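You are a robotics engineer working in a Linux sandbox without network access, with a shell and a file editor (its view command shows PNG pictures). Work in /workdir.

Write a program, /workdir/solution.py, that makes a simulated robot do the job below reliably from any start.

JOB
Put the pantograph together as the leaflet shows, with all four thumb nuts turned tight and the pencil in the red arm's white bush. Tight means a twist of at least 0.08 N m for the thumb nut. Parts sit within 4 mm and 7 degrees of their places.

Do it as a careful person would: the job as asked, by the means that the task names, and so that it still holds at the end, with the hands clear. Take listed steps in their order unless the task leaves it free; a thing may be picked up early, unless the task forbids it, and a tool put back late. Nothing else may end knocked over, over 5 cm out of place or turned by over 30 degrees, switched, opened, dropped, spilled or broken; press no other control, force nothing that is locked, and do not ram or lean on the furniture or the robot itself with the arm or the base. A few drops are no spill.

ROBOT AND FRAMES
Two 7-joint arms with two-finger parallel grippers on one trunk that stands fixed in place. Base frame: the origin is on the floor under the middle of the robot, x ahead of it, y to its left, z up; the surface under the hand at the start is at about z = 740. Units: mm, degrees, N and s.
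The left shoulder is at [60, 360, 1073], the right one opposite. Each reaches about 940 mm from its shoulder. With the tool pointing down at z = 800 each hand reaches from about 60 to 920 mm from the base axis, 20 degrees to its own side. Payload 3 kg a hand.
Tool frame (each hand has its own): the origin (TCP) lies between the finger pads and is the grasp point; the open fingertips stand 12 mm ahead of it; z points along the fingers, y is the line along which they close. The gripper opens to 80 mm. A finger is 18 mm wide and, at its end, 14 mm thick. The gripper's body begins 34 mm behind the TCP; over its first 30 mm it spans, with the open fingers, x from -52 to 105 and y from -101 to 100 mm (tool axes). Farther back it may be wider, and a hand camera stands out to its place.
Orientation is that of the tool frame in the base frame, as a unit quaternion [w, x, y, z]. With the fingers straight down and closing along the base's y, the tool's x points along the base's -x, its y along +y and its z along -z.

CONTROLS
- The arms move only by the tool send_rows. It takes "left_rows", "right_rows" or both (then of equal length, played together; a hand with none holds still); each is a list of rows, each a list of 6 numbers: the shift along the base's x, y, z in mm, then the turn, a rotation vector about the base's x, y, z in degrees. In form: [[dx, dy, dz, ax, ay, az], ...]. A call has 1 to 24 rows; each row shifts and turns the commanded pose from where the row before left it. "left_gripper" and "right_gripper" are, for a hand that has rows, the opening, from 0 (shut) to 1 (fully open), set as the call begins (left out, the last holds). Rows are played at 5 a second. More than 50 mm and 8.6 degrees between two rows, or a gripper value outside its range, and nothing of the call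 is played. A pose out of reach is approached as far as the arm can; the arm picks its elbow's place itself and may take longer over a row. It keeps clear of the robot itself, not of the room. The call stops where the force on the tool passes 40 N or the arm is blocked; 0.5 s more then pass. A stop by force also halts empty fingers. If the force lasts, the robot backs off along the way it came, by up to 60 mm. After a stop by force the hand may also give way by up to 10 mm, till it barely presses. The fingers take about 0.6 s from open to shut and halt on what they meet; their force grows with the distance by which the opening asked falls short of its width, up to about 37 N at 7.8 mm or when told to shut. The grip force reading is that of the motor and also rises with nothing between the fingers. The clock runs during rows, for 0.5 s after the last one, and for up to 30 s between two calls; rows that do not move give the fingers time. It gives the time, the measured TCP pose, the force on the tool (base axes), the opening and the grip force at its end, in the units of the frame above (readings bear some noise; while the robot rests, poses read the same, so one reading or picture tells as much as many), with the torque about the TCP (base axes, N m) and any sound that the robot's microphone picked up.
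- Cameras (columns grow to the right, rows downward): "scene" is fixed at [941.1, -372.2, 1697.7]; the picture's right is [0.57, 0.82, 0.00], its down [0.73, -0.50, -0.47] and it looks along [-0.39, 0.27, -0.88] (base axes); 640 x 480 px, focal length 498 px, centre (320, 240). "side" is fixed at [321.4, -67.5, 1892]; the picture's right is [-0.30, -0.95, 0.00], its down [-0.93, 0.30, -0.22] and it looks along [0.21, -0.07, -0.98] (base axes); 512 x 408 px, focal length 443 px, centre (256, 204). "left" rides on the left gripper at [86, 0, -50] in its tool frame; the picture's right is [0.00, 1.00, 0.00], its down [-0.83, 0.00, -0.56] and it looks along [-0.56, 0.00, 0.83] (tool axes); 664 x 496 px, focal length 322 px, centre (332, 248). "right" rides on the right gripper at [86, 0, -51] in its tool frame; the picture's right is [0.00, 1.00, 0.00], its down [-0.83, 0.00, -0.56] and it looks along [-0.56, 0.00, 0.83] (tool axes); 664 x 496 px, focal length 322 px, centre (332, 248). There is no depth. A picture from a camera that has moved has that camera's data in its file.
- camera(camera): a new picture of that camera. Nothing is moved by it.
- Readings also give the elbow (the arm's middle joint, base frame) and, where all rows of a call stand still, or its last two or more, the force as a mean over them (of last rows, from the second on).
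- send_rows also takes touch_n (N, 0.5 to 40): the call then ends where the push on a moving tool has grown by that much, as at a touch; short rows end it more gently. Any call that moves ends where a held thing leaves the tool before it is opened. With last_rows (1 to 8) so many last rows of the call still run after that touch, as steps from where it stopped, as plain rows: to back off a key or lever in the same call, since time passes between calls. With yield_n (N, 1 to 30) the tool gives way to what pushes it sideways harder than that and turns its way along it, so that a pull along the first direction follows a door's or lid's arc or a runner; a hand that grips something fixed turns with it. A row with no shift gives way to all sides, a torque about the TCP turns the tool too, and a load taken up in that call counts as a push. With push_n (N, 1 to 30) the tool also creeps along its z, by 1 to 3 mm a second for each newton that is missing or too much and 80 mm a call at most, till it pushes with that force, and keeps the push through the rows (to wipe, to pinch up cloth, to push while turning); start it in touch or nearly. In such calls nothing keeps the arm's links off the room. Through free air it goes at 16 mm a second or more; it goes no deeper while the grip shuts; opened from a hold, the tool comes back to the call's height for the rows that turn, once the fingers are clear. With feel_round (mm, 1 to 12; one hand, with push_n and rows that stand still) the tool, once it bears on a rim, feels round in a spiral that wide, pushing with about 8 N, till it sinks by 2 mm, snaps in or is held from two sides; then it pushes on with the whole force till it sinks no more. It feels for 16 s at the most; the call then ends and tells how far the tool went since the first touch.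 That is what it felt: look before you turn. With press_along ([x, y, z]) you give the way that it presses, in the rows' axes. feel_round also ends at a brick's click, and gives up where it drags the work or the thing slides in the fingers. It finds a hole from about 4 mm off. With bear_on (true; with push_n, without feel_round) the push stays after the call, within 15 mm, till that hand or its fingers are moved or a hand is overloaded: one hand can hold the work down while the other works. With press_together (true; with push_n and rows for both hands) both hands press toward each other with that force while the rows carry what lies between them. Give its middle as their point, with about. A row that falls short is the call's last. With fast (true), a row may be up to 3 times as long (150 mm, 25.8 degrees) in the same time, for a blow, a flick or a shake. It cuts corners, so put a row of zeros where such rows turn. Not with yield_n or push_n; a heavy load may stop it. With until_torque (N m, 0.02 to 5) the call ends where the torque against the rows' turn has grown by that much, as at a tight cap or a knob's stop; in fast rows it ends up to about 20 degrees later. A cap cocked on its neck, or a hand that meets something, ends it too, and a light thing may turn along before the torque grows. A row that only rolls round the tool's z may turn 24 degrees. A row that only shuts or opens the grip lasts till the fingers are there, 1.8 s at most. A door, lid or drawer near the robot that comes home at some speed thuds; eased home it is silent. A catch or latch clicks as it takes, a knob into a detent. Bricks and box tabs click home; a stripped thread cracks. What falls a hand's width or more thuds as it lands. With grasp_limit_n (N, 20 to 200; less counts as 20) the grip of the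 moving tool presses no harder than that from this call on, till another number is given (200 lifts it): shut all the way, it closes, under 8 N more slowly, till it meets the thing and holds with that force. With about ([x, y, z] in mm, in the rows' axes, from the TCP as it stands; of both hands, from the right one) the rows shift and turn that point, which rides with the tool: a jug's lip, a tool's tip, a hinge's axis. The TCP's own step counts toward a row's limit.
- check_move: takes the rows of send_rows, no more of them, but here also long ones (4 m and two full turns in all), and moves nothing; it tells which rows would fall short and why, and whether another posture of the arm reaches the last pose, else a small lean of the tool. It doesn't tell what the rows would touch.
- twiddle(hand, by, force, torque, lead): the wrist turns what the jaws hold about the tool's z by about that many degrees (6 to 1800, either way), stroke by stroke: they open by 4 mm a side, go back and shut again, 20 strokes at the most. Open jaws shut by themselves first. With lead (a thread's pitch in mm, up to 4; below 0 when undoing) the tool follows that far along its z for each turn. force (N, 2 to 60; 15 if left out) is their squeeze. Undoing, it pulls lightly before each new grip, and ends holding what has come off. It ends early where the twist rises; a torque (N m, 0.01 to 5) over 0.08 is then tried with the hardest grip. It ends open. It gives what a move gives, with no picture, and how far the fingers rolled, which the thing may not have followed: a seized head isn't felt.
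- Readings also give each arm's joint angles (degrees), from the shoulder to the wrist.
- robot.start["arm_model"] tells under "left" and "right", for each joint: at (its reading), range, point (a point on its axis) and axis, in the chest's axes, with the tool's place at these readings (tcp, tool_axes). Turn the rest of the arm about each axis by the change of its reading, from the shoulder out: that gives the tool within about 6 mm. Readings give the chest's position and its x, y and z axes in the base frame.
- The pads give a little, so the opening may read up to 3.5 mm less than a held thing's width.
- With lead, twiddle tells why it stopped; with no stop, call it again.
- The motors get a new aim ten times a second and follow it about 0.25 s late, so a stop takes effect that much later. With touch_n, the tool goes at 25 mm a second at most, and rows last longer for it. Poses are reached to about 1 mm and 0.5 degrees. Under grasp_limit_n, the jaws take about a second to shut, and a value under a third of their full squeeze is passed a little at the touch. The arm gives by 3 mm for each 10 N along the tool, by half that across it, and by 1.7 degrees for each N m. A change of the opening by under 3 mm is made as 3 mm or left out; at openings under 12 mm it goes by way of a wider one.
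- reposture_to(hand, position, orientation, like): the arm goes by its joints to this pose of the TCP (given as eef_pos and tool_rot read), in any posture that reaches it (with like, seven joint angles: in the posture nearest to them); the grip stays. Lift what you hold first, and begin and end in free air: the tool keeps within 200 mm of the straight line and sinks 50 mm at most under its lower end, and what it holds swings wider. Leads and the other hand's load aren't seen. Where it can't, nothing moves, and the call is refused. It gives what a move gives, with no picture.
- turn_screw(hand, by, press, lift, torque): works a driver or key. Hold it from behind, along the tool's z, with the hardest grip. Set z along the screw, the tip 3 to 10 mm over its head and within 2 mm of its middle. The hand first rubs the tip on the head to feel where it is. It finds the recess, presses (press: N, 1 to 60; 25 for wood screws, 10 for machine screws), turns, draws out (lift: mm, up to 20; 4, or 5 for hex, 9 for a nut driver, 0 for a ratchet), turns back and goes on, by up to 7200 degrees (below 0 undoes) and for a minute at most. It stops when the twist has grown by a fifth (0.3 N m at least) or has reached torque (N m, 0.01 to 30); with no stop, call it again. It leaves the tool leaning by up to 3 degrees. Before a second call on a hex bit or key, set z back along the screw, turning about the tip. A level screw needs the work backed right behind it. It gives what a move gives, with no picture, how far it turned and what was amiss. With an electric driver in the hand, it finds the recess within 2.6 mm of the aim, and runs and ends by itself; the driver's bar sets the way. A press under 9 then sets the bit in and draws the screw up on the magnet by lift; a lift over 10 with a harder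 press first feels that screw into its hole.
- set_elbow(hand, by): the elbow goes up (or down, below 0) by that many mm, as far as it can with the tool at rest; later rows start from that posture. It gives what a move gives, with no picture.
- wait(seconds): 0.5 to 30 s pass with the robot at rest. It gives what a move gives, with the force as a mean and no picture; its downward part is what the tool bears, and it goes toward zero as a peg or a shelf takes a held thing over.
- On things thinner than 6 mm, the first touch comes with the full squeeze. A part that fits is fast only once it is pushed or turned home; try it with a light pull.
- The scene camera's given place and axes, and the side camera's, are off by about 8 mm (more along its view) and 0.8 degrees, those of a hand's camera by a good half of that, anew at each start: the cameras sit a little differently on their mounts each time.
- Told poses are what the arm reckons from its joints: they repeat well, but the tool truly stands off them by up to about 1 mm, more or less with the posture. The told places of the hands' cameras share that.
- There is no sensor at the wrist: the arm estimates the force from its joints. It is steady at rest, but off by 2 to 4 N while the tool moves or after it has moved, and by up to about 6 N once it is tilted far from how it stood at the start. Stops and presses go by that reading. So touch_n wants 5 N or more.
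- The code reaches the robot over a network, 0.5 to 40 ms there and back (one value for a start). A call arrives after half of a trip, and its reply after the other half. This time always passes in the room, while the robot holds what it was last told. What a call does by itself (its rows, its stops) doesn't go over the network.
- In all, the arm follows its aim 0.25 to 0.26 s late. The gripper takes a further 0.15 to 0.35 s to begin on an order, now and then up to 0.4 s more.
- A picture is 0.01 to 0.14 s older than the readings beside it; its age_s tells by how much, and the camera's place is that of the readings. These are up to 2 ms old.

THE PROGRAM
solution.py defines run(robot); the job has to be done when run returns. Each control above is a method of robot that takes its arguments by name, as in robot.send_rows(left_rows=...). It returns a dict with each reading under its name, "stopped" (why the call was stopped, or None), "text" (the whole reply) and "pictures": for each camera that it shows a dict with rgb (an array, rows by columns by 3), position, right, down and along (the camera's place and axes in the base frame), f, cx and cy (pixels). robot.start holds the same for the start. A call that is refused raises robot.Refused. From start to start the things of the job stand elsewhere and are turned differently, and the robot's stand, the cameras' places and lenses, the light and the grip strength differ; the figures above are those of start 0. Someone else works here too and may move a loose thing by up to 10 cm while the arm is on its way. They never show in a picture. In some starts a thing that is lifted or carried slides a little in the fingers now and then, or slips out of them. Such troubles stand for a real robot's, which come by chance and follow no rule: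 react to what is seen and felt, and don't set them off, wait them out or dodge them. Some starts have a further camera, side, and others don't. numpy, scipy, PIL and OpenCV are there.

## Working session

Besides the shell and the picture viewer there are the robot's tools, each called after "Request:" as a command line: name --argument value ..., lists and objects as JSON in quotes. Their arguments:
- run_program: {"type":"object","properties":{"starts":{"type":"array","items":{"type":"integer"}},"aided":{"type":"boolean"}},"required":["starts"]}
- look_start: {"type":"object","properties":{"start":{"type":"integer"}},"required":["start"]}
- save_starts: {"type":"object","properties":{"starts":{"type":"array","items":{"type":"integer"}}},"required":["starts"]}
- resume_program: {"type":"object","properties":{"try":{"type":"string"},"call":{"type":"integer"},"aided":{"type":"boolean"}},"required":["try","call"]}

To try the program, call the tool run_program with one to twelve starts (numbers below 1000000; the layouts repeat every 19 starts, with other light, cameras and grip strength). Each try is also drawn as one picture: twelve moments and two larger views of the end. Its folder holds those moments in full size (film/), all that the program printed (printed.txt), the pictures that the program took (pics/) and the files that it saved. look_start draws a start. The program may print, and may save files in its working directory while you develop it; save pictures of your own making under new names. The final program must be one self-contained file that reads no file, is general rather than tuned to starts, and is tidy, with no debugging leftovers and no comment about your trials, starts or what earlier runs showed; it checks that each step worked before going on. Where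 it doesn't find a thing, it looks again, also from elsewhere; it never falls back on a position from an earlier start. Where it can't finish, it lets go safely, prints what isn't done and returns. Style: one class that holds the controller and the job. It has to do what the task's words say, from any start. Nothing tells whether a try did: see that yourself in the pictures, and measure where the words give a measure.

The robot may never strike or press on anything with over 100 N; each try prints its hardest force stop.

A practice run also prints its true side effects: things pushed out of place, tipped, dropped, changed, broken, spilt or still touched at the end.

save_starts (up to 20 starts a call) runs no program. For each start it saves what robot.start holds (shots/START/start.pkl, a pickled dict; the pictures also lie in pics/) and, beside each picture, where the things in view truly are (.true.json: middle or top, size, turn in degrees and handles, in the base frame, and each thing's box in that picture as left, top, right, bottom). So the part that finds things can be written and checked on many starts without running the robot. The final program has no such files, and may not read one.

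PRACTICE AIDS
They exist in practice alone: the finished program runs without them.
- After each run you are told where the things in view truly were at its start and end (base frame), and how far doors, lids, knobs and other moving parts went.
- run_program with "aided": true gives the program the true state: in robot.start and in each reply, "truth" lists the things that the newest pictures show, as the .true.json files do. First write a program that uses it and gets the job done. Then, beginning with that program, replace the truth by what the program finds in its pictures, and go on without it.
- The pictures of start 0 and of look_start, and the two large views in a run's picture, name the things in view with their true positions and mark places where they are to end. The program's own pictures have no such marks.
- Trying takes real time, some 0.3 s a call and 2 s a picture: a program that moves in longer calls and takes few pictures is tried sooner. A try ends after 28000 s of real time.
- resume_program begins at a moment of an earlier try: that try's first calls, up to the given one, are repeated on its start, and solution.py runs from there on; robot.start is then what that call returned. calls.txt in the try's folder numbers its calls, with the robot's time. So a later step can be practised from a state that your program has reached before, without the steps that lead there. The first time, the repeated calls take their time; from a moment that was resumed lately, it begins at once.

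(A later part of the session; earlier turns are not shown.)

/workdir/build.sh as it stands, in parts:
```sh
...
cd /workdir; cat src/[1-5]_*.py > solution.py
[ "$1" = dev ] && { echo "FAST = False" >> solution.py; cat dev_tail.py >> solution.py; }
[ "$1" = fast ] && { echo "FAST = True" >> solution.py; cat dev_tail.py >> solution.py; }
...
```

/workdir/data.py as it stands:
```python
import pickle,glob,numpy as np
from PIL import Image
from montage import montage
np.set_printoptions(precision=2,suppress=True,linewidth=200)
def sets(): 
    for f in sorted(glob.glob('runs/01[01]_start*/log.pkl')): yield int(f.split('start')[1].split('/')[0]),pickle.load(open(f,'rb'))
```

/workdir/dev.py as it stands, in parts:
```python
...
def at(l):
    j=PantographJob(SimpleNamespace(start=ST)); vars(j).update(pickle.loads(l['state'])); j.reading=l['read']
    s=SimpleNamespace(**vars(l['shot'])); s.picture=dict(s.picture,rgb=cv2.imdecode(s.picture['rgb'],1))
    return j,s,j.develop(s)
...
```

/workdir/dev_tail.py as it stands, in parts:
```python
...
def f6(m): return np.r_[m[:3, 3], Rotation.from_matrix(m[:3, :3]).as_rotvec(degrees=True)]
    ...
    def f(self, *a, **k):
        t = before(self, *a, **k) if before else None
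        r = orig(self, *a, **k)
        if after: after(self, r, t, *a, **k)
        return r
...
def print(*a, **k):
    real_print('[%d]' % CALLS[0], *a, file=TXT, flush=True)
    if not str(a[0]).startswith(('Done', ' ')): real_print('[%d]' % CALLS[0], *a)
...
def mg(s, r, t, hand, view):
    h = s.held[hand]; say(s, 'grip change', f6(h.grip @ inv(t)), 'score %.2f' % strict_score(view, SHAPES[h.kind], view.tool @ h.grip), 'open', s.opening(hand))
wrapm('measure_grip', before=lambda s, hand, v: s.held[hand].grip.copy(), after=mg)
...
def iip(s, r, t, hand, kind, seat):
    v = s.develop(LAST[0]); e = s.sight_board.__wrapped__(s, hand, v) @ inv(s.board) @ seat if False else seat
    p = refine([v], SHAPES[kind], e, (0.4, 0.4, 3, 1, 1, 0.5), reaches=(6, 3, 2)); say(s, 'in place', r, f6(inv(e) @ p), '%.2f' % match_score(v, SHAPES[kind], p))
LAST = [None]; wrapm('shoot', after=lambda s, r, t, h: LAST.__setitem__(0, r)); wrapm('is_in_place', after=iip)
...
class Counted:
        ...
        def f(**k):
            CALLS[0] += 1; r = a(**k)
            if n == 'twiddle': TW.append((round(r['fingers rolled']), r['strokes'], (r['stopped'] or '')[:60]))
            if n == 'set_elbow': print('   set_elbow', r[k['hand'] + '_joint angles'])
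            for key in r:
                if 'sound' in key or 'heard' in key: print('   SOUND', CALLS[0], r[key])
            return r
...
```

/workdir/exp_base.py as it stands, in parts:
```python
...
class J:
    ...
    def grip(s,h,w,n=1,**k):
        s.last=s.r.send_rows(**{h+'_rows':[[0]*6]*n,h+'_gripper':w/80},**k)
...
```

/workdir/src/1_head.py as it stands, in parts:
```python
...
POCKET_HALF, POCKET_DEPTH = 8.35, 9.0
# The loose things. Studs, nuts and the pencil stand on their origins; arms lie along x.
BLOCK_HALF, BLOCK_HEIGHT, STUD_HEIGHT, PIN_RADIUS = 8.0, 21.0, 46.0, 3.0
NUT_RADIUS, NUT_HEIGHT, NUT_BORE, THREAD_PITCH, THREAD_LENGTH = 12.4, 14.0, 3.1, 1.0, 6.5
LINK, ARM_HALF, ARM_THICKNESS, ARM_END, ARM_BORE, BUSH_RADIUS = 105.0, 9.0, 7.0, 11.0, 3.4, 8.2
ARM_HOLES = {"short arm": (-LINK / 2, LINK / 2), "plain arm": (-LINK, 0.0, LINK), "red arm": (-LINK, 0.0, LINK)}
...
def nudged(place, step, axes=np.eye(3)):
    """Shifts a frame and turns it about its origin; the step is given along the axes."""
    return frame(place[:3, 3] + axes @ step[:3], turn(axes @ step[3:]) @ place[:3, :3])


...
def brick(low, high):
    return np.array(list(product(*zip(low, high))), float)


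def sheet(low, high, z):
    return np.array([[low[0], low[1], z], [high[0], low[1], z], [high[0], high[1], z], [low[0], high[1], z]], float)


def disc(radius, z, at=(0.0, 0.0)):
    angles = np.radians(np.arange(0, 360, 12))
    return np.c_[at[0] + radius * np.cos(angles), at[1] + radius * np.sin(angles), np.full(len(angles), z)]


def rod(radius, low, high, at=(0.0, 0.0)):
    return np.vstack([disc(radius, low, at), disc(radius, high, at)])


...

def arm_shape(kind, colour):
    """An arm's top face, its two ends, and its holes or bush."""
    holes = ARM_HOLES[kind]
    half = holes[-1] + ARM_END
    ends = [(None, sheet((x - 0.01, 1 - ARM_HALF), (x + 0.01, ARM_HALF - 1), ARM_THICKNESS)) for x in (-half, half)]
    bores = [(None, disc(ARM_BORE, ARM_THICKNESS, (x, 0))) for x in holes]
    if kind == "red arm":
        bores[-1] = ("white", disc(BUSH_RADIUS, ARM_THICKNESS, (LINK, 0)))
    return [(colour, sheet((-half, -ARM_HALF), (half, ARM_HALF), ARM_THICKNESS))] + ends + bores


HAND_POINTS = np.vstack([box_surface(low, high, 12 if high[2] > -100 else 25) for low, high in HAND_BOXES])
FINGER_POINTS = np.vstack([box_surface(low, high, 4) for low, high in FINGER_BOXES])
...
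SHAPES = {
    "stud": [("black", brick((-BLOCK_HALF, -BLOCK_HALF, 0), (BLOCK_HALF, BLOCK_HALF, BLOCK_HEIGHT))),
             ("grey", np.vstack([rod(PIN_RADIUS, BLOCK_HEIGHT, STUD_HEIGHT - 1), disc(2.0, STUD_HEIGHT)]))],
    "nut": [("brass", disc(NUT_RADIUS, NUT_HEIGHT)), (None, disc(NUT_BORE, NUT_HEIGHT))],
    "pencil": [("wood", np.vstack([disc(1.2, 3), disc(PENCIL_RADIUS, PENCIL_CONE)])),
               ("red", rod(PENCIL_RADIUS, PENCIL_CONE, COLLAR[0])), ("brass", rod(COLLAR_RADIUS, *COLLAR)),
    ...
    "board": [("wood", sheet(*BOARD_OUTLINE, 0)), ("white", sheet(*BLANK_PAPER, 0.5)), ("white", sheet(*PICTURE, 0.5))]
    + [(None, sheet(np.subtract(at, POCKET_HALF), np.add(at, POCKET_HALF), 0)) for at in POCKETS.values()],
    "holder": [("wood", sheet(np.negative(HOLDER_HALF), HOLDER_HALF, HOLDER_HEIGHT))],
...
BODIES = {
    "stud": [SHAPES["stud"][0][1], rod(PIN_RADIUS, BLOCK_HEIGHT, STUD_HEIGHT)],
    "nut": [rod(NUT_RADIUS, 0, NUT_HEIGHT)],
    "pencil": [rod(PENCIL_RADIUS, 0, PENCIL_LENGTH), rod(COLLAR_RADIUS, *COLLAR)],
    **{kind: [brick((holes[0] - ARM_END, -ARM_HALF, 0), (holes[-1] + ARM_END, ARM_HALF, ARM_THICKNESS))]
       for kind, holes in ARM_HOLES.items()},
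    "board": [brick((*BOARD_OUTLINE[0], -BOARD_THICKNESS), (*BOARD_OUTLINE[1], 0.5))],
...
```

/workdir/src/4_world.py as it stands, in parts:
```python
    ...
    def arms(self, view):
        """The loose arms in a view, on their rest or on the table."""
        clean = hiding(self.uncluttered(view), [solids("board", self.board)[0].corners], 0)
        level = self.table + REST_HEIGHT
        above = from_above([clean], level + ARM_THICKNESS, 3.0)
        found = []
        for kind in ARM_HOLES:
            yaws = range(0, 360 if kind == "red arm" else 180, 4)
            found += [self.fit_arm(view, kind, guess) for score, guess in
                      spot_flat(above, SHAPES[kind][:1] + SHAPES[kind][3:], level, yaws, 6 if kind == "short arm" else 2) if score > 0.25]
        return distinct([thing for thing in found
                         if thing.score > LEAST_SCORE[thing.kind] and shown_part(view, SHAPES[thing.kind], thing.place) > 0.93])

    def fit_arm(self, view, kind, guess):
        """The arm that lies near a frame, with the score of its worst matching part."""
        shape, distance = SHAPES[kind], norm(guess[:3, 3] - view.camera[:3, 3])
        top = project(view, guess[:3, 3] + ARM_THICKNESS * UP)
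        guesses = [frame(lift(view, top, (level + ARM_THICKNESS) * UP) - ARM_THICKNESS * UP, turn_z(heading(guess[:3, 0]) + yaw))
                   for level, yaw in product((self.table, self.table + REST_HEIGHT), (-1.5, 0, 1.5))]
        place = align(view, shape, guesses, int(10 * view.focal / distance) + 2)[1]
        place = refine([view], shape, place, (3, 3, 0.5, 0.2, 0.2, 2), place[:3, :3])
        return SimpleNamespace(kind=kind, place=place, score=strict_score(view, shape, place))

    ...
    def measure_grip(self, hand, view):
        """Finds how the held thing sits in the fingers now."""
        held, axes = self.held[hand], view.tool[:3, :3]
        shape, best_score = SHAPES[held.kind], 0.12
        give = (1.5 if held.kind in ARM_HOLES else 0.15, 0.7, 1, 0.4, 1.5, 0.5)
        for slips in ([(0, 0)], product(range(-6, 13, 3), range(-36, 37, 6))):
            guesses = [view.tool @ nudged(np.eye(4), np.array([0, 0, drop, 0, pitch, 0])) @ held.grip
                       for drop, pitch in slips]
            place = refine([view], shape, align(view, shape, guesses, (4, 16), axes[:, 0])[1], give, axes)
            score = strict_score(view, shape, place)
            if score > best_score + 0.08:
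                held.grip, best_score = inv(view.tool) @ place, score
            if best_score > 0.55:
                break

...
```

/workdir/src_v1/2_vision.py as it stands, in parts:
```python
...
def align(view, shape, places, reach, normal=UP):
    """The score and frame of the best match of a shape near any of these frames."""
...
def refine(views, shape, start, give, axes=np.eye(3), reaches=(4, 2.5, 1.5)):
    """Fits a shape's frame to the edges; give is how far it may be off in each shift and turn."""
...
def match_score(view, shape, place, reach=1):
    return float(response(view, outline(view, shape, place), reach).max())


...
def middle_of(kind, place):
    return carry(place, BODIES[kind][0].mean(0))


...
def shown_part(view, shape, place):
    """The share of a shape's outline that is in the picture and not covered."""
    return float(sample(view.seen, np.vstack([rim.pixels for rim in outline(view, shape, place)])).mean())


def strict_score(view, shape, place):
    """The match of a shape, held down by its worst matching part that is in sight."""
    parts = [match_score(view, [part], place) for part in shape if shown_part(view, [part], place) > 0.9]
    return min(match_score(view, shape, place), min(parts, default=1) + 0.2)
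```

View /workdir/view/m.png

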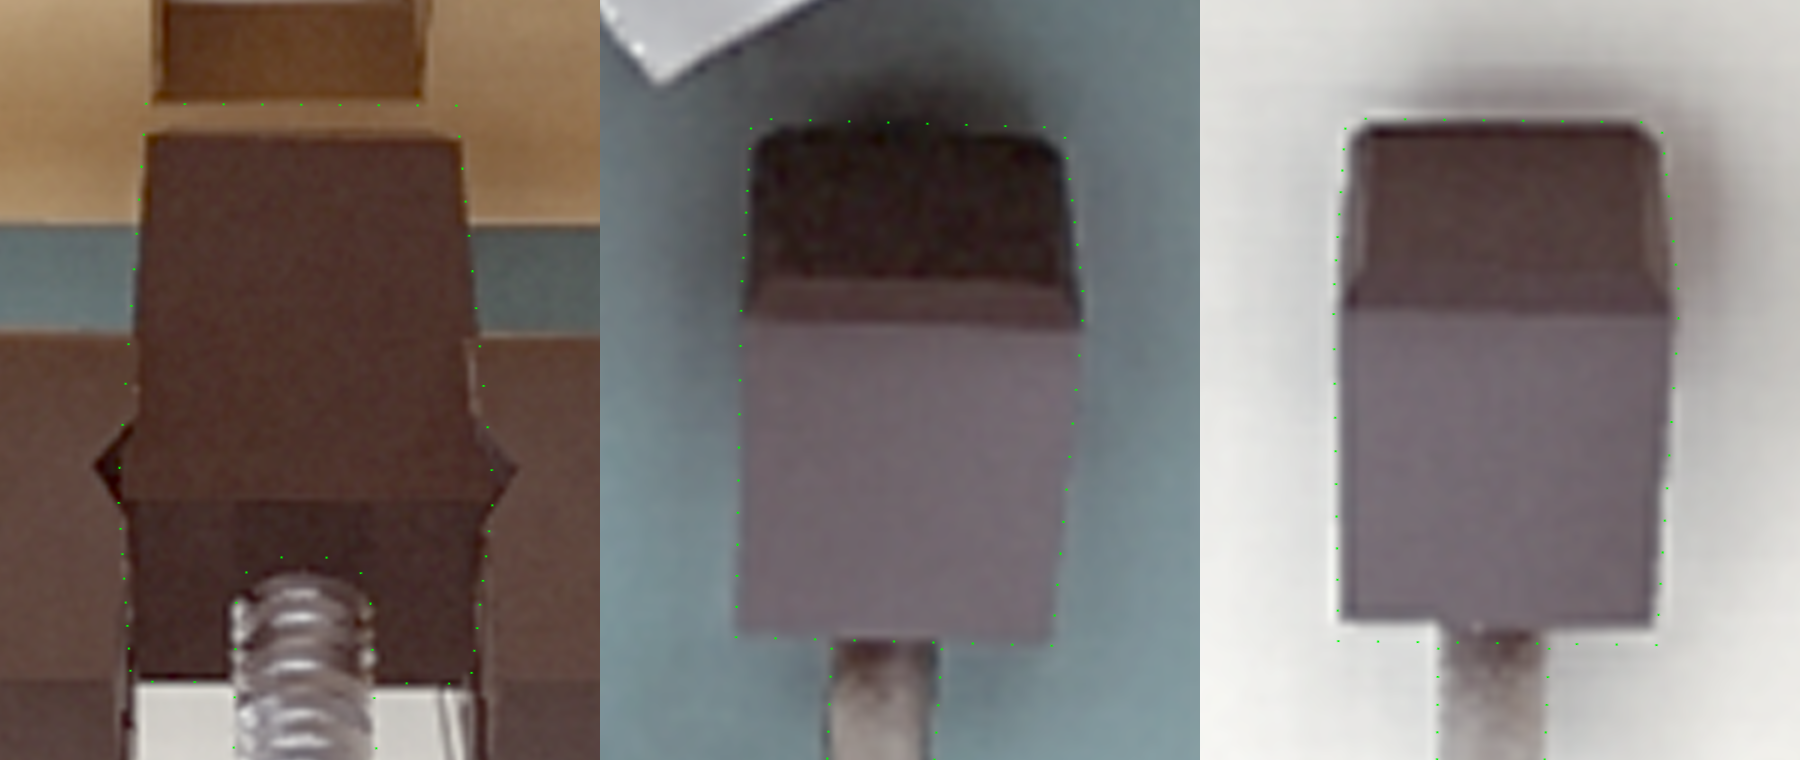

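```bash
cd /workdir && cat > ed.py <<'E'
class F:
    def __init__(s,p): s.p='/workdir/'+p; s.s=open(s.p).read()
    def rep(s,a,b,n=1):
        assert s.s.count(a)>=1,('missing',a)
        assert n==0 or s.s.count(a)==n,('count',s.s.count(a),a)
        s.s=s.s.replace(a,b); return s
    def cut(s,a,b,new):
        i=s.s.index(a); k=s.s.index(b,i+1) if b else len(s.s); s.s=s.s[:i]+new+s.s[k:]; return s
    def __enter__(s): return s
    def __exit__(s,t,*a):
        if not t: open(s.p,'w').write(s.s)
E
python - <<'E'
from ed import F
with F('src/1_head.py') as f:
    f.cut('def arm_shape','HAND_POINTS','''def arm_shape(kind, colour):
    """An arm's bar and its holes or bush."""
    half = ARM_HOLES[kind][-1] + ARM_END
    bores = [(None, disc(ARM_BORE, ARM_THICKNESS, (x, 0))) for x in ARM_HOLES[kind]]
    if kind == "red arm":
        bores[-1] = ("white", disc(BUSH_RADIUS, ARM_THICKNESS, (LINK, 0)))
    return [(colour, brick((-half, -ARM_HALF, 0), (half, ARM_HALF, ARM_THICKNESS)))] + bores


''')
    f.rep('''    "stud": [("black", brick((-BLOCK_HALF, -BLOCK_HALF, 0), (BLOCK_HALF, BLOCK_HALF, BLOCK_HEIGHT))),
''','''    "stud": [("black", np.vstack([square(BLOCK_HALF - CHAMFER, 0), square(BLOCK_HALF, 2.5),
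                                  square(BLOCK_HALF, BLOCK_HEIGHT)])),
''')
    f.rep('BLOCK_HALF, BLOCK_HEIGHT, STUD_HEIGHT, PIN_RADIUS = 8.0, 21.0, 46.0, 3.0','BLOCK_HALF, BLOCK_HEIGHT, CHAMFER, STUD_HEIGHT, PIN_RADIUS = 8.0, 21.0, 1.6, 46.0, 2.9')
    f.rep('def disc(','''def square(half, z, at=(0.0, 0.0)):
    return sheet(np.subtract(at, half), np.add(at, half), z)


def disc(''')
    f.rep('sheet(np.subtract(at, POCKET_HALF), np.add(at, POCKET_HALF), 0)','square(POCKET_HALF, 0, at)')
    f.rep('"stud": [SHAPES["stud"][0][1], rod(','"stud": [brick((-BLOCK_HALF, -BLOCK_HALF, 0), (BLOCK_HALF, BLOCK_HALF, BLOCK_HEIGHT)),\n             rod(')
    f.rep('''    **{kind: [brick((holes[0] - ARM_END, -ARM_HALF, 0), (holes[-1] + ARM_END, ARM_HALF, ARM_THICKNESS))]
       for kind, holes in ARM_HOLES.items()},''','''    **{kind: [SHAPES[kind][0][1]] for kind in ARM_HOLES},''')
with F('src/2_vision.py') as f:
    f.cut('def strict_score',None,'''def arm_score(view, kind, place):
    """The match of an arm, held down by the worst match of its ends and holes."""
    half = ARM_HOLES[kind][-1] + ARM_END
    ends = [(None, sheet((x - 0.01, 1 - ARM_HALF), (x + 0.01, ARM_HALF - 1), ARM_THICKNESS)) for x in (-half, half)]
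    parts = [match_score(view, [part], place, 2) for part in SHAPES[kind] + ends if shown_part(view, [part], place) > 0.9]
    return min(match_score(view, SHAPES[kind], place), min(parts, default=1) + 0.2)
''')
with F('src/4_world.py') as f:
    f.rep('SHAPES[kind][:1] + SHAPES[kind][3:]','SHAPES[kind]')
    f.rep('score=strict_score(view, shape, place))','score=arm_score(view, kind, place))')
    f.rep('score = strict_score(view, shape, place)','score = match_score(view, shape, place)')
with F('dev_tail.py') as f: f.rep('strict_score','match_score')
with F('t7.py') as f: f.rep('strict_score','match_score')
E
cat > mk.py <<'E'
# collects picture sets from runs into small pickles
from dev import *
out={'held':[], 'placed':[], 'inspect':[]}
for d in sorted(sum((glob.glob(a) for a in sys.argv[1:]),[])):
    try: Lg=pickle.load(open(d+'/log.pkl','rb'))
    except Exception: continue
    for l in Lg:
        st=pickle.loads(l['state']); l['run']=d[5:]
        if st['held'][l['shot'].hand]: out['held'].append(l)
        elif 'is_in_place' in l['why']: out['placed'].append(l)
        elif 'inspect' in l['why']: out['inspect'].append(l)
for k,v in out.items(): pickle.dump(v,open('set_%s.pkl'%k,'wb')); print(k,len(v))
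E
python mk.py 'runs/01[34]*'
cat > t13.py <<'E'
from dev import *
S=pickle.load(open('set_held.pkl','rb')); seen=set(); P=[]
for l in S:
    st=pickle.loads(l['state']); h=st['held'][l['shot'].hand]
    if h.kind=='stud' and 'bring_over' in l['why'] and abs(h.grip[2,2]+1)<1e-3 and abs(h.grip[1,3])<0.02: P.append(at(l))
print(len(P))
for a,c in ((1.2,2.5),(1.6,2.5),(2,2.5),(2,3.2)):
    sh=[("black", np.vstack([square(8-a,0),square(8,c),square(8,21)])),SHAPES['stud'][1]]; R=[]
    for j,s,v in P:
        g=j.held[s.hand].grip; ax=v.tool[:3,:3]
        p=refine([v],sh,align(v,sh,[v.tool@g],(4,8),ax[:,0])[1],(3,.7,3,.4,1.5,.5),ax); R.append(np.r_[f6(inv(v.tool)@p@inv(g)),match_score(v,sh,p)])
    print(a,c,np.median(R,0),np.std(R,0))
E
python t13.py
```

```text
held 140
placed 119
inspect 183
46
1.2 2.5 [-0.83 -0.    0.19 -0.05  0.66  0.01  0.42] [0.69 0.3  0.51 0.15 0.4  0.06 0.07]
1.6 2.5 [-0.34  0.   -0.05 -0.04  0.86  0.    0.42] [0.67 0.3  0.53 0.15 0.41 0.06 0.06]
2 2.5 [ 0.48  0.01 -0.39 -0.02  0.82 -0.01  0.41] [0.59 0.31 0.56 0.12 0.5  0.06 0.06]
2 3.2 [ 0.35  0.01 -0.36 -0.03  1.03 -0.01  0.41] [0.76 0.31 0.52 0.13 0.56 0.06 0.06]
```

```bash
cd /workdir && sed -i 's/8.0, 21.0, 1.6, 46.0, 2.9/8.0, 21.0, 1.7, 46.0, 2.9/' src/1_head.py && cat > t13.py <<'E'
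from dev import *
S=pickle.load(open('set_held.pkl','rb')); R={}; last=None; rng=np.random.default_rng(0)
for l in S:
    j,s,v=at(l); h=j.held[s.hand]; key=(l['run'],h.kind,h.width,tuple(np.round(h.grip[:3,3]*0)))
    first=abs(middle_of(h.kind,h.grip)[1])<1e-3
    if not first: continue
    g0=h.grip.copy(); j.measure_grip(s.hand,v); g1=h.grip.copy(); d=f6(g1@inv(g0)); sc=match_score(v,SHAPES[h.kind],v.tool@g1)
    k=h.kind+('U' if 'upend' in l['why'] else '')+('%.0f'%h.width); R.setdefault(k,[]).append(np.r_[d,sc])
    if norm(d[:3])>1.6 or norm(d[3:])>2.2: print('big',l['run'],l['call'],k,d,'%.2f'%sc)
    if len(sys.argv)>1 and rng.random()<.5:
        p=np.array([0,0,-rng.uniform(0,9),0,rng.choice([0,1])*rng.uniform(-25,25),0]); h.grip=nudged(np.eye(4),p)@g1
        j.measure_grip(s.hand,v); e=f6(h.grip@inv(g1))
        if norm(e[:3])>1.2 or norm(e[3:])>2: print('   not recovered',l['run'],l['call'],k,p[[2,4]],e,'%.2f %.2f'%(sc,match_score(v,SHAPES[h.kind],v.tool@h.grip)))
for k,r in R.items(): print(k,len(r),np.median(r,0),np.std(r,0),'min %.2f'%np.min(r,0)[6])
E
time python t13.py 1
```

```text
big 013_start1 189 short arm18 [-1.76 -0.29  0.38 -0.03 -0.09 -0.06] 0.55
   not recovered 014_start38 59 stud16 [-8.97  9.28] [ 0.06 -0.02 -2.26 -0.19  9.18  0.04] 0.41 0.30
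   not recovered 014_start42 57 stud16 [-1.22 11.07] [-0.25 -0.02 -1.9   0.06 11.6  -0.02] 0.38 0.32
   not recovered 014_start42 96 stud16 [-4.37 21.7 ] [ 1.93  0.01  1.01  0.1  -8.19  0.01] 0.49 0.44
   not recovered 014_start42 201 nut25 [-7.49 14.35] [ 1.89 -0.   -1.09 -0.11  1.01  0.  ] 0.68 0.66
big 014_start43 139 short arm18 [-1.44 -0.28  0.88 -0.03 -0.45 -0.15] 0.51
   not recovered 014_start43 236 nut25 [-6.61 21.6 ] [ 1.68 -0.01 -0.99 -0.14  0.76  0.02] 0.62 0.62
   not recovered 014_start43 253 nut25 [-6.56 21.37] [ 2.69 -0.09 -1.75 -0.    1.58 -0.01] 0.60 0.57
big 014_start44 36 stud16 [-0.35  0.18  2.38  0.06  0.91 -0.05] 0.28
   not recovered 014_start44 36 stud16 [-8.75 19.5 ] [ 0.   -0.   -8.75 -0.   19.5   0.  ] 0.28 0.10
   not recovered 014_start44 79 stud16 [-2.09 21.18] [ 0.62 -0.02 -0.93 -0.13  2.21  0.02] 0.54 0.42
   not recovered 014_start44 122 stud16 [-4.85 -2.86] [-0.13  0.01  0.63 -0.05 -2.43 -0.06] 0.50 0.49
big 014_start44 165 short arm18 [-0.56  0.05  1.57  0.05 -0.11 -0.03] 0.54
big 014_start44 185 red arm18 [-0.89  0.05  3.2  -0.   -0.01 -0.1 ] 0.75
   not recovered 014_start44 246 nut25 [-7.57 -7.78] [-1.06  0.    0.63 -0.   -0.72  0.  ] 0.64 0.64
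   not recovered 014_start44 327 pencilU16 [-2.59  4.31] [ 0.1   0.01  0.64 -0.    2.73  0.  ] 0.49 0.51
big 014_start45 127 plain arm18 [-1.22 -0.01  3.67  0.01  0.14  0.01] 0.53
   not recovered 014_start46 40 stud16 [ -7.47 -24.5 ] [  4.3   -0.07  -1.54   0.11 -60.12   0.09] 0.33 0.27
big 014_start46 160 stud16 [-0.55 -0.2   1.68 -0.02  1.33  0.02] 0.49
   not recovered 014_start46 160 stud16 [ -7.78 -22.03] [-2.31  0.03  1.24 -0.17  2.62 -0.06] 0.49 0.54
   not recovered 014_start46 295 nut25 [ -8.95 -15.86] [-2.04  0.03  1.05  0.11 -0.76 -0.01] 0.65 0.67
big 014_start48 163 plain arm18 [-0.35  0.23  2.5  -0.    0.11 -0.17] 0.58
   not recovered 014_start49 179 short arm18 [-5.2  23.12] [ 2.29  0.03 -0.19 -0.01 -0.55 -0.05] 0.50 0.39
big 014_start49 215 nut25 [-0.01 -0.1   1.76  0.01  0.06  0.  ] 0.64
   not recovered 014_start49 294 pencilU16 [ -0.66 -21.48] [-2.18 -0.06  1.77 -0.04  0.45 -0.05] 0.40 0.47
   not recovered 014_start54 110 stud16 [-4.57 14.48] [-0.47  0.02 -2.46 -0.08 15.67  0.03] 0.53 0.36
   not recovered 014_start54 322 pencilU16 [ -7.9  -20.66] [-1.88 -0.    1.43  0.02 -0.99  0.05] 0.42 0.49
   not recovered 014_start55 176 stud16 [-6.33 16.06] [ 0.04  0.14 -1.63 -0.25 15.97  0.21] 0.51 0.38
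   not recovered 014_start55 319 nut25 [-7.77 10.08] [ 0.98 -0.03 -0.71  0.01  0.45 -0.  ] 0.75 0.74
big 014_start55 411 pencilU16 [-0.06  0.15  2.93  0.    0.69  0.13] 0.48
big 014_start55 420 pencil8 [ 1.23  0.62 -0.93  0.28 -1.29  0.01] 0.37
stud16 46 [-0.25  0.01 -0.04 -0.04  0.6  -0.    0.41] [0.22 0.3  0.56 0.15 0.51 0.07 0.06] min 0.28
plain arm18 10 [-0.55 -0.03  0.64  0.   -0.12 -0.    0.56] [0.34 0.24 1.15 0.   0.13 0.11 0.02] min 0.52
short arm18 19 [-0.67 -0.05  0.38  0.03 -0.13 -0.06  0.54] [0.42 0.25 0.46 0.04 0.19 0.14 0.06] min 0.35
red arm18 9 [-0.39 -0.07  0.62 -0.   -0.1  -0.1   0.69] [0.25 0.24 0.95 0.01 0.1  0.12 0.03] min 0.66
nut25 32 [ 0.08 -0.   -0.19  0.   -0.29  0.    0.65] [0.07 0.3  0.46 0.08 0.24 0.   0.04] min 0.55
pencilU16 7 [-0.15 -0.08  0.4   0.    1.1   0.13  0.44] [0.03 0.1  0.99 0.   0.18 0.27 0.03] min 0.40
pencil8 7 [-0.29  0.03 -0.45  0.09  0.26 -0.01  0.39] [0.58 0.33 0.6  0.09 0.59 0.01 0.04] min 0.36
studU16 1 [ 0.11 -0.09  1.17 -0.   -0.55  0.09  0.3 ] [0. 0. 0. 0. 0. 0. 0.] min 0.30
real	1m5.394s
user	1m4.635s
sys	0m0.154s
```

```bash
cd /workdir && ls && wc -l src/*.py && cat src/1_head.py
```

```text
ba.pkl
ba.py
ba2.py
ba3.py
ba_joint.pkl
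ba_view.pkl
build.sh
cal.pkl
collect_tail.py
data.py
dev.py
dev_tail.py
ed.py
exp_base.py
lay.py
layouts.pkl
log_tool.pkl
m2.py
meas.py
mk.py
montage.py
pics
runs
scen.pkl
set_held.pkl
set_inspect.pkl
set_placed.pkl
sh.sh
shots
solution.py
src
src_v1
start0
t1.py
t10.py
t11.py
t12.py
t13.py
t2.py
t3.py
t4.py
t5.py
t6.py
t7.py
t8.py
t9.py
view
vis.py
  232 src/1_head.py
  308 src/2_vision.py
  179 src/3_motion.py
  232 src/4_world.py
  384 src/5_job.py
 1335 total
"""Assembles the pantograph of the leaflet: studs, two layers of arms, thumb nuts, pencil.

Lengths are in mm and angles in degrees. A frame is a 4 x 4 matrix. A tool pose is the
vector [x, y, z, lean about x, lean about y, yaw]; at zero lean and yaw the fingers point
straight down and the hand camera is on the robot's side. A shape is a list of convex
parts, each a colour and its corner points.
"""
from itertools import product
from types import SimpleNamespace

import cv2
import numpy as np
from numpy.linalg import inv, norm
from scipy.ndimage import map_coordinates, maximum_filter
from scipy.optimize import least_squares
from scipy.spatial.transform import Rotation

# The robot.
SIDE = {"left": 1, "right": -1}
OTHER = {"left": "right", "right": "left"}
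DOWN = np.diag([-1.0, 1.0, -1.0])
UP = np.array([0.0, 0.0, 1.0])
FULL_OPENING = 80.0
FINGERTIP = 12.0
CAMERA_PLACE = np.array([86.0, 0.0, -50.5])
CAMERA_AXES = Rotation.from_matrix(
    [[0.0, -0.827, -0.562], [1.0, 0.0, 0.0], [0.0, -0.562, 0.827]]).as_matrix()
WRIST_BACK, WRIST_ASIDE, LONGEST_REACH, SHORTEST_REACH = 207.0, 88.0, 708.0, 247.0
HAND_BOXES = [((-24, -102, -100), (24, 102, -34)), ((-53, -19, -81), (-28, 19, -41)),
              ((64, -22, -84), (107, 22, -46)), ((-62, -98, -160), (62, 98, -108)),
              ((-58, -58, -290), (58, 58, -160))]
FINGER_BOXES = [((-9.5, 0, -8), (9.5, 14.5, 12)), ((-10, 0, -18), (10, 21, -8)),
                ((-11, 0, -34), (11, 27, -18))]

# The table and its colour: the logarithms of red over green and of green over blue.
TABLE_HEIGHT = 740.0
TABLE_TINT = np.array([-0.32, -0.035])
WORK_AREA = ((150.0, -750.0), (1100.0, 750.0))

# The board, in its own frame: origin on top of the nearest pocket, x away from the papers.
BOARD_THICKNESS = 14.0
BOARD_OUTLINE = ((-123.0, -185.0), (167.0, 185.0))
BLANK_PAPER, PICTURE = ((-116.0, -178.0), (-15.9, -5.9)), ((-107.0, 7.4), (-32.9, 112.5))
POCKETS = {"near": (0.0, 0.0), "left": (73.48, 75.0), "far": (146.97, 0.0), "right": (73.48, -75.0)}
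PIVOT, BUSH, POST = (0.0, 150.0), (0.0, -150.0), (36.7, -112.5)
POCKET_HALF, POCKET_DEPTH = 8.35, 9.0

# The loose things. Studs, nuts and the pencil stand on their origins; arms lie along x.
BLOCK_HALF, BLOCK_HEIGHT, CHAMFER, STUD_HEIGHT, PIN_RADIUS = 8.0, 21.0, 1.7, 46.0, 2.9
NUT_RADIUS, NUT_HEIGHT, NUT_BORE, THREAD_PITCH, THREAD_LENGTH = 12.4, 14.0, 3.1, 1.0, 6.5
LINK, ARM_HALF, ARM_THICKNESS, ARM_END, ARM_BORE, BUSH_RADIUS = 105.0, 9.0, 7.0, 11.0, 3.4, 8.2
ARM_HOLES = {"short arm": (-LINK / 2, LINK / 2), "plain arm": (-LINK, 0.0, LINK), "red arm": (-LINK, 0.0, LINK)}
PENCIL_LENGTH, PENCIL_RADIUS, PENCIL_CONE, COLLAR_RADIUS, COLLAR = 60.0, 3.8, 12.0, 8.0, (25.4, 41.4)
HOLDER_HALF, HOLDER_HEIGHT = (47.0, 72.0), 12.0
REST_HEIGHT = 15.0
LEAFLET_HALF, LEAFLET_LENGTH, LEAFLET_SLOPE, LEAFLET_RISE = 210.0, 297.0, 62.0, 3.0


# ---------------------------------------------------------------------- geometry

def turn(vector):
    """Rotation matrix of a rotation vector."""
    return Rotation.from_rotvec(np.radians(vector)).as_matrix()


def turn_z(angle):
    return turn([0.0, 0.0, angle])


def heading(vector):
    return float(np.degrees(np.arctan2(vector[1], vector[0])))


def wrap(angle, period=360.0):
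    return (angle + period / 2) % period - period / 2


def unit(vector):
    return np.asarray(vector, float) / np.maximum(norm(vector, axis=-1, keepdims=True), 1e-9)


def ramp(value, zero, one):
    return np.clip((value - zero) / (one - zero), 0, 1)


def frame(origin=(0.0, 0.0, 0.0), axes=np.eye(3)):
    matrix = np.eye(4)
    matrix[:3, :3], matrix[:3, 3] = axes, origin
    return matrix


def carry(place, points):
    """Takes points from a frame's coordinates to those of its parent."""
    return np.asarray(points, float) @ place[:3, :3].T + place[:3, 3]


def nudged(place, step, axes=np.eye(3)):
    """Shifts a frame and turns it about its origin; the step is given along the axes."""
    return frame(place[:3, 3] + axes @ step[:3], turn(axes @ step[3:]) @ place[:3, :3])


def is_upright(place):
    return place[2, 2] > 0.7


def pose_at(point, yaw=0.0, lean=(0.0, 0.0)):
    return np.array([*point, *lean, yaw], float)


def axes_of(pose):
    return turn([pose[3], pose[4], 0.0]) @ turn_z(pose[5]) @ DOWN


def frame_of(pose):
    return frame(pose[:3], axes_of(pose))


def pose_of(tool, near_yaw):
    axis = np.cross(-UP, tool[:3, 2])
    lean = unit(axis)[:2] * np.degrees(np.arctan2(norm(axis), -tool[2, 2]))
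    yaw = heading(-turn([*lean, 0.0]).T @ tool[:3, 0])
    return pose_at(tool[:3, 3], near_yaw + wrap(yaw - near_yaw), lean)


def shifted(pose, shift):
    return pose + np.r_[shift, 0.0, 0.0, 0.0]


def brick(low, high):
    return np.array(list(product(*zip(low, high))), float)


def sheet(low, high, z):
    return np.array([[low[0], low[1], z], [high[0], low[1], z], [high[0], high[1], z], [low[0], high[1], z]], float)


def square(half, z, at=(0.0, 0.0)):
    return sheet(np.subtract(at, half), np.add(at, half), z)


def disc(radius, z, at=(0.0, 0.0)):
    angles = np.radians(np.arange(0, 360, 12))
    return np.c_[at[0] + radius * np.cos(angles), at[1] + radius * np.sin(angles), np.full(len(angles), z)]


def rod(radius, low, high, at=(0.0, 0.0)):
    return np.vstack([disc(radius, low, at), disc(radius, high, at)])


def box_surface(low, high, spacing):
    ticks = [np.linspace(a, b, int(np.ceil((b - a) / spacing)) + 1) for a, b in zip(low, high)]
    points = np.stack(np.meshgrid(*ticks), -1).reshape(-1, 3)
    return points[(np.isclose(points, low) | np.isclose(points, high)).any(1)]


def solid(place, points):
    """A brick or a rod, set in a frame."""
    low, high = points.min(0), points.max(0)
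    return SimpleNamespace(centre=carry(place, (low + high) / 2), axes=place[:3, :3], half=(high - low) / 2,
                           round=len(points) > 8, corners=carry(place, points))


def solids(kind, place):
    return [solid(place, points) for points in BODIES[kind]]


def distance_to(body, points):
    local = (points - body.centre) @ body.axes
    beyond = np.abs(local) - body.half
    if body.round:
        beyond = np.c_[norm(local[:, :2], axis=1) - body.half[0], beyond[:, 2]]
    return norm(np.maximum(beyond, 0), axis=1) + np.minimum(beyond.max(1), 0)


def arm_shape(kind, colour):
    """An arm's bar and its holes or bush."""
    half = ARM_HOLES[kind][-1] + ARM_END
    bores = [(None, disc(ARM_BORE, ARM_THICKNESS, (x, 0))) for x in ARM_HOLES[kind]]
    if kind == "red arm":
        bores[-1] = ("white", disc(BUSH_RADIUS, ARM_THICKNESS, (LINK, 0)))
    return [(colour, brick((-half, -ARM_HALF, 0), (half, ARM_HALF, ARM_THICKNESS)))] + bores


HAND_POINTS = np.vstack([box_surface(low, high, 12 if high[2] > -100 else 25) for low, high in HAND_BOXES])
FINGER_POINTS = np.vstack([box_surface(low, high, 4) for low, high in FINGER_BOXES])
FINGER_OUTLINE = np.vstack([brick(*FINGER_BOXES[0]), brick((-12, 5, -45), (12, 45, -28))])
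SHAPES = {
    "stud": [("black", np.vstack([square(BLOCK_HALF - CHAMFER, 0), square(BLOCK_HALF, 2.5),
                                  square(BLOCK_HALF, BLOCK_HEIGHT)])),
             ("grey", np.vstack([rod(PIN_RADIUS, BLOCK_HEIGHT, STUD_HEIGHT - 1), disc(2.0, STUD_HEIGHT)]))],
    "nut": [("brass", disc(NUT_RADIUS, NUT_HEIGHT)), (None, disc(NUT_BORE, NUT_HEIGHT))],
    "pencil": [("wood", np.vstack([disc(1.2, 3), disc(PENCIL_RADIUS, PENCIL_CONE)])),
               ("red", rod(PENCIL_RADIUS, PENCIL_CONE, COLLAR[0])), ("brass", rod(COLLAR_RADIUS, *COLLAR)),
               ("red", rod(PENCIL_RADIUS, COLLAR[1], PENCIL_LENGTH))],
    "short arm": arm_shape("short arm", "pale"),
    "plain arm": arm_shape("plain arm", "pale"),
    "red arm": arm_shape("red arm", "red"),
    "board": [("wood", sheet(*BOARD_OUTLINE, 0)), ("white", sheet(*BLANK_PAPER, 0.5)), ("white", sheet(*PICTURE, 0.5))]
    + [(None, square(POCKET_HALF, 0, at)) for at in POCKETS.values()],
    "holder": [("wood", sheet(np.negative(HOLDER_HALF), HOLDER_HALF, HOLDER_HEIGHT))],
    "leaflet": [("white", sheet((0, -LEAFLET_HALF), (LEAFLET_LENGTH, LEAFLET_HALF), 0))],
}
BODIES = {
    "stud": [brick((-BLOCK_HALF, -BLOCK_HALF, 0), (BLOCK_HALF, BLOCK_HALF, BLOCK_HEIGHT)),
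             rod(PIN_RADIUS, BLOCK_HEIGHT, STUD_HEIGHT)],
    "nut": [rod(NUT_RADIUS, 0, NUT_HEIGHT)],
    "pencil": [rod(PENCIL_RADIUS, 0, PENCIL_LENGTH), rod(COLLAR_RADIUS, *COLLAR)],
    **{kind: [SHAPES[kind][0][1]] for kind in ARM_HOLES},
    "board": [brick((*BOARD_OUTLINE[0], -BOARD_THICKNESS), (*BOARD_OUTLINE[1], 0.5))],
    "fittings": [rod(6.5, 0, 19, POST), rod(13, 0, 12, PIVOT), rod(3, 12, 27, PIVOT),
                 brick((10, 185, -14), (34, 208, -6)), brick((10, -208, -14), (34, -185, -6))],
    "holder": [brick((*np.negative(HOLDER_HALF), 0), (*HOLDER_HALF, HOLDER_HEIGHT)), brick((-32, -40, 0), (32, 40, 32))],
    "leaflet": [brick((-2, -LEAFLET_HALF - 2, -70), (LEAFLET_LENGTH + 4, LEAFLET_HALF + 2, 1))],
}
LOAD_POINTS = {kind: np.vstack([box_surface(body.min(0), body.max(0), 8) for body in BODIES[kind]])
               for kind in ("stud", "nut", "pencil", *ARM_HOLES)}
LEAST_SCORE = {"stud": 0.5, "nut": 0.55, "pencil": 0.43, "short arm": 0.6, "plain arm": 0.6, "red arm": 0.55}
SURVEY_POSES = [[(hand, pose_at([x, SIDE[hand] * y, TABLE_HEIGHT + 345], 0, (0, lean))) for hand, x, y, lean in poses] for poses in (
    [("right", 660, 360, 0), ("right", 510, 330, 20), ("left", 560, 60, 12), ("left", 660, 360, 0), ("left", 510, 330, 20)],
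    [("left", 680, 150, 20), ("left", 420, 150, 10), ("right", 680, 150, 20), ("right", 420, 150, 10)])]
HOVER = 70.0
AROUND = range(0, 360, 15)
LEANS = (0, -15, 15, -28, 28, -42, 42)
LYING = {"stud": SimpleNamespace(length=STUD_HEIGHT, thick=BLOCK_HEIGHT / 2, thin=(36,), handle=37.0, width=2 * PIN_RADIUS),
         "pencil": SimpleNamespace(length=PENCIL_LENGTH, thick=np.mean(COLLAR), thin=(53, 14), handle=56.5,
                                   width=2 * PENCIL_RADIUS)}
STAGING = [(-66.0, -92.0), (-66.0, -45.0), (-66.0, -140.0)]


def require(condition, trouble):
    if not condition:
        raise RuntimeError(trouble)
```

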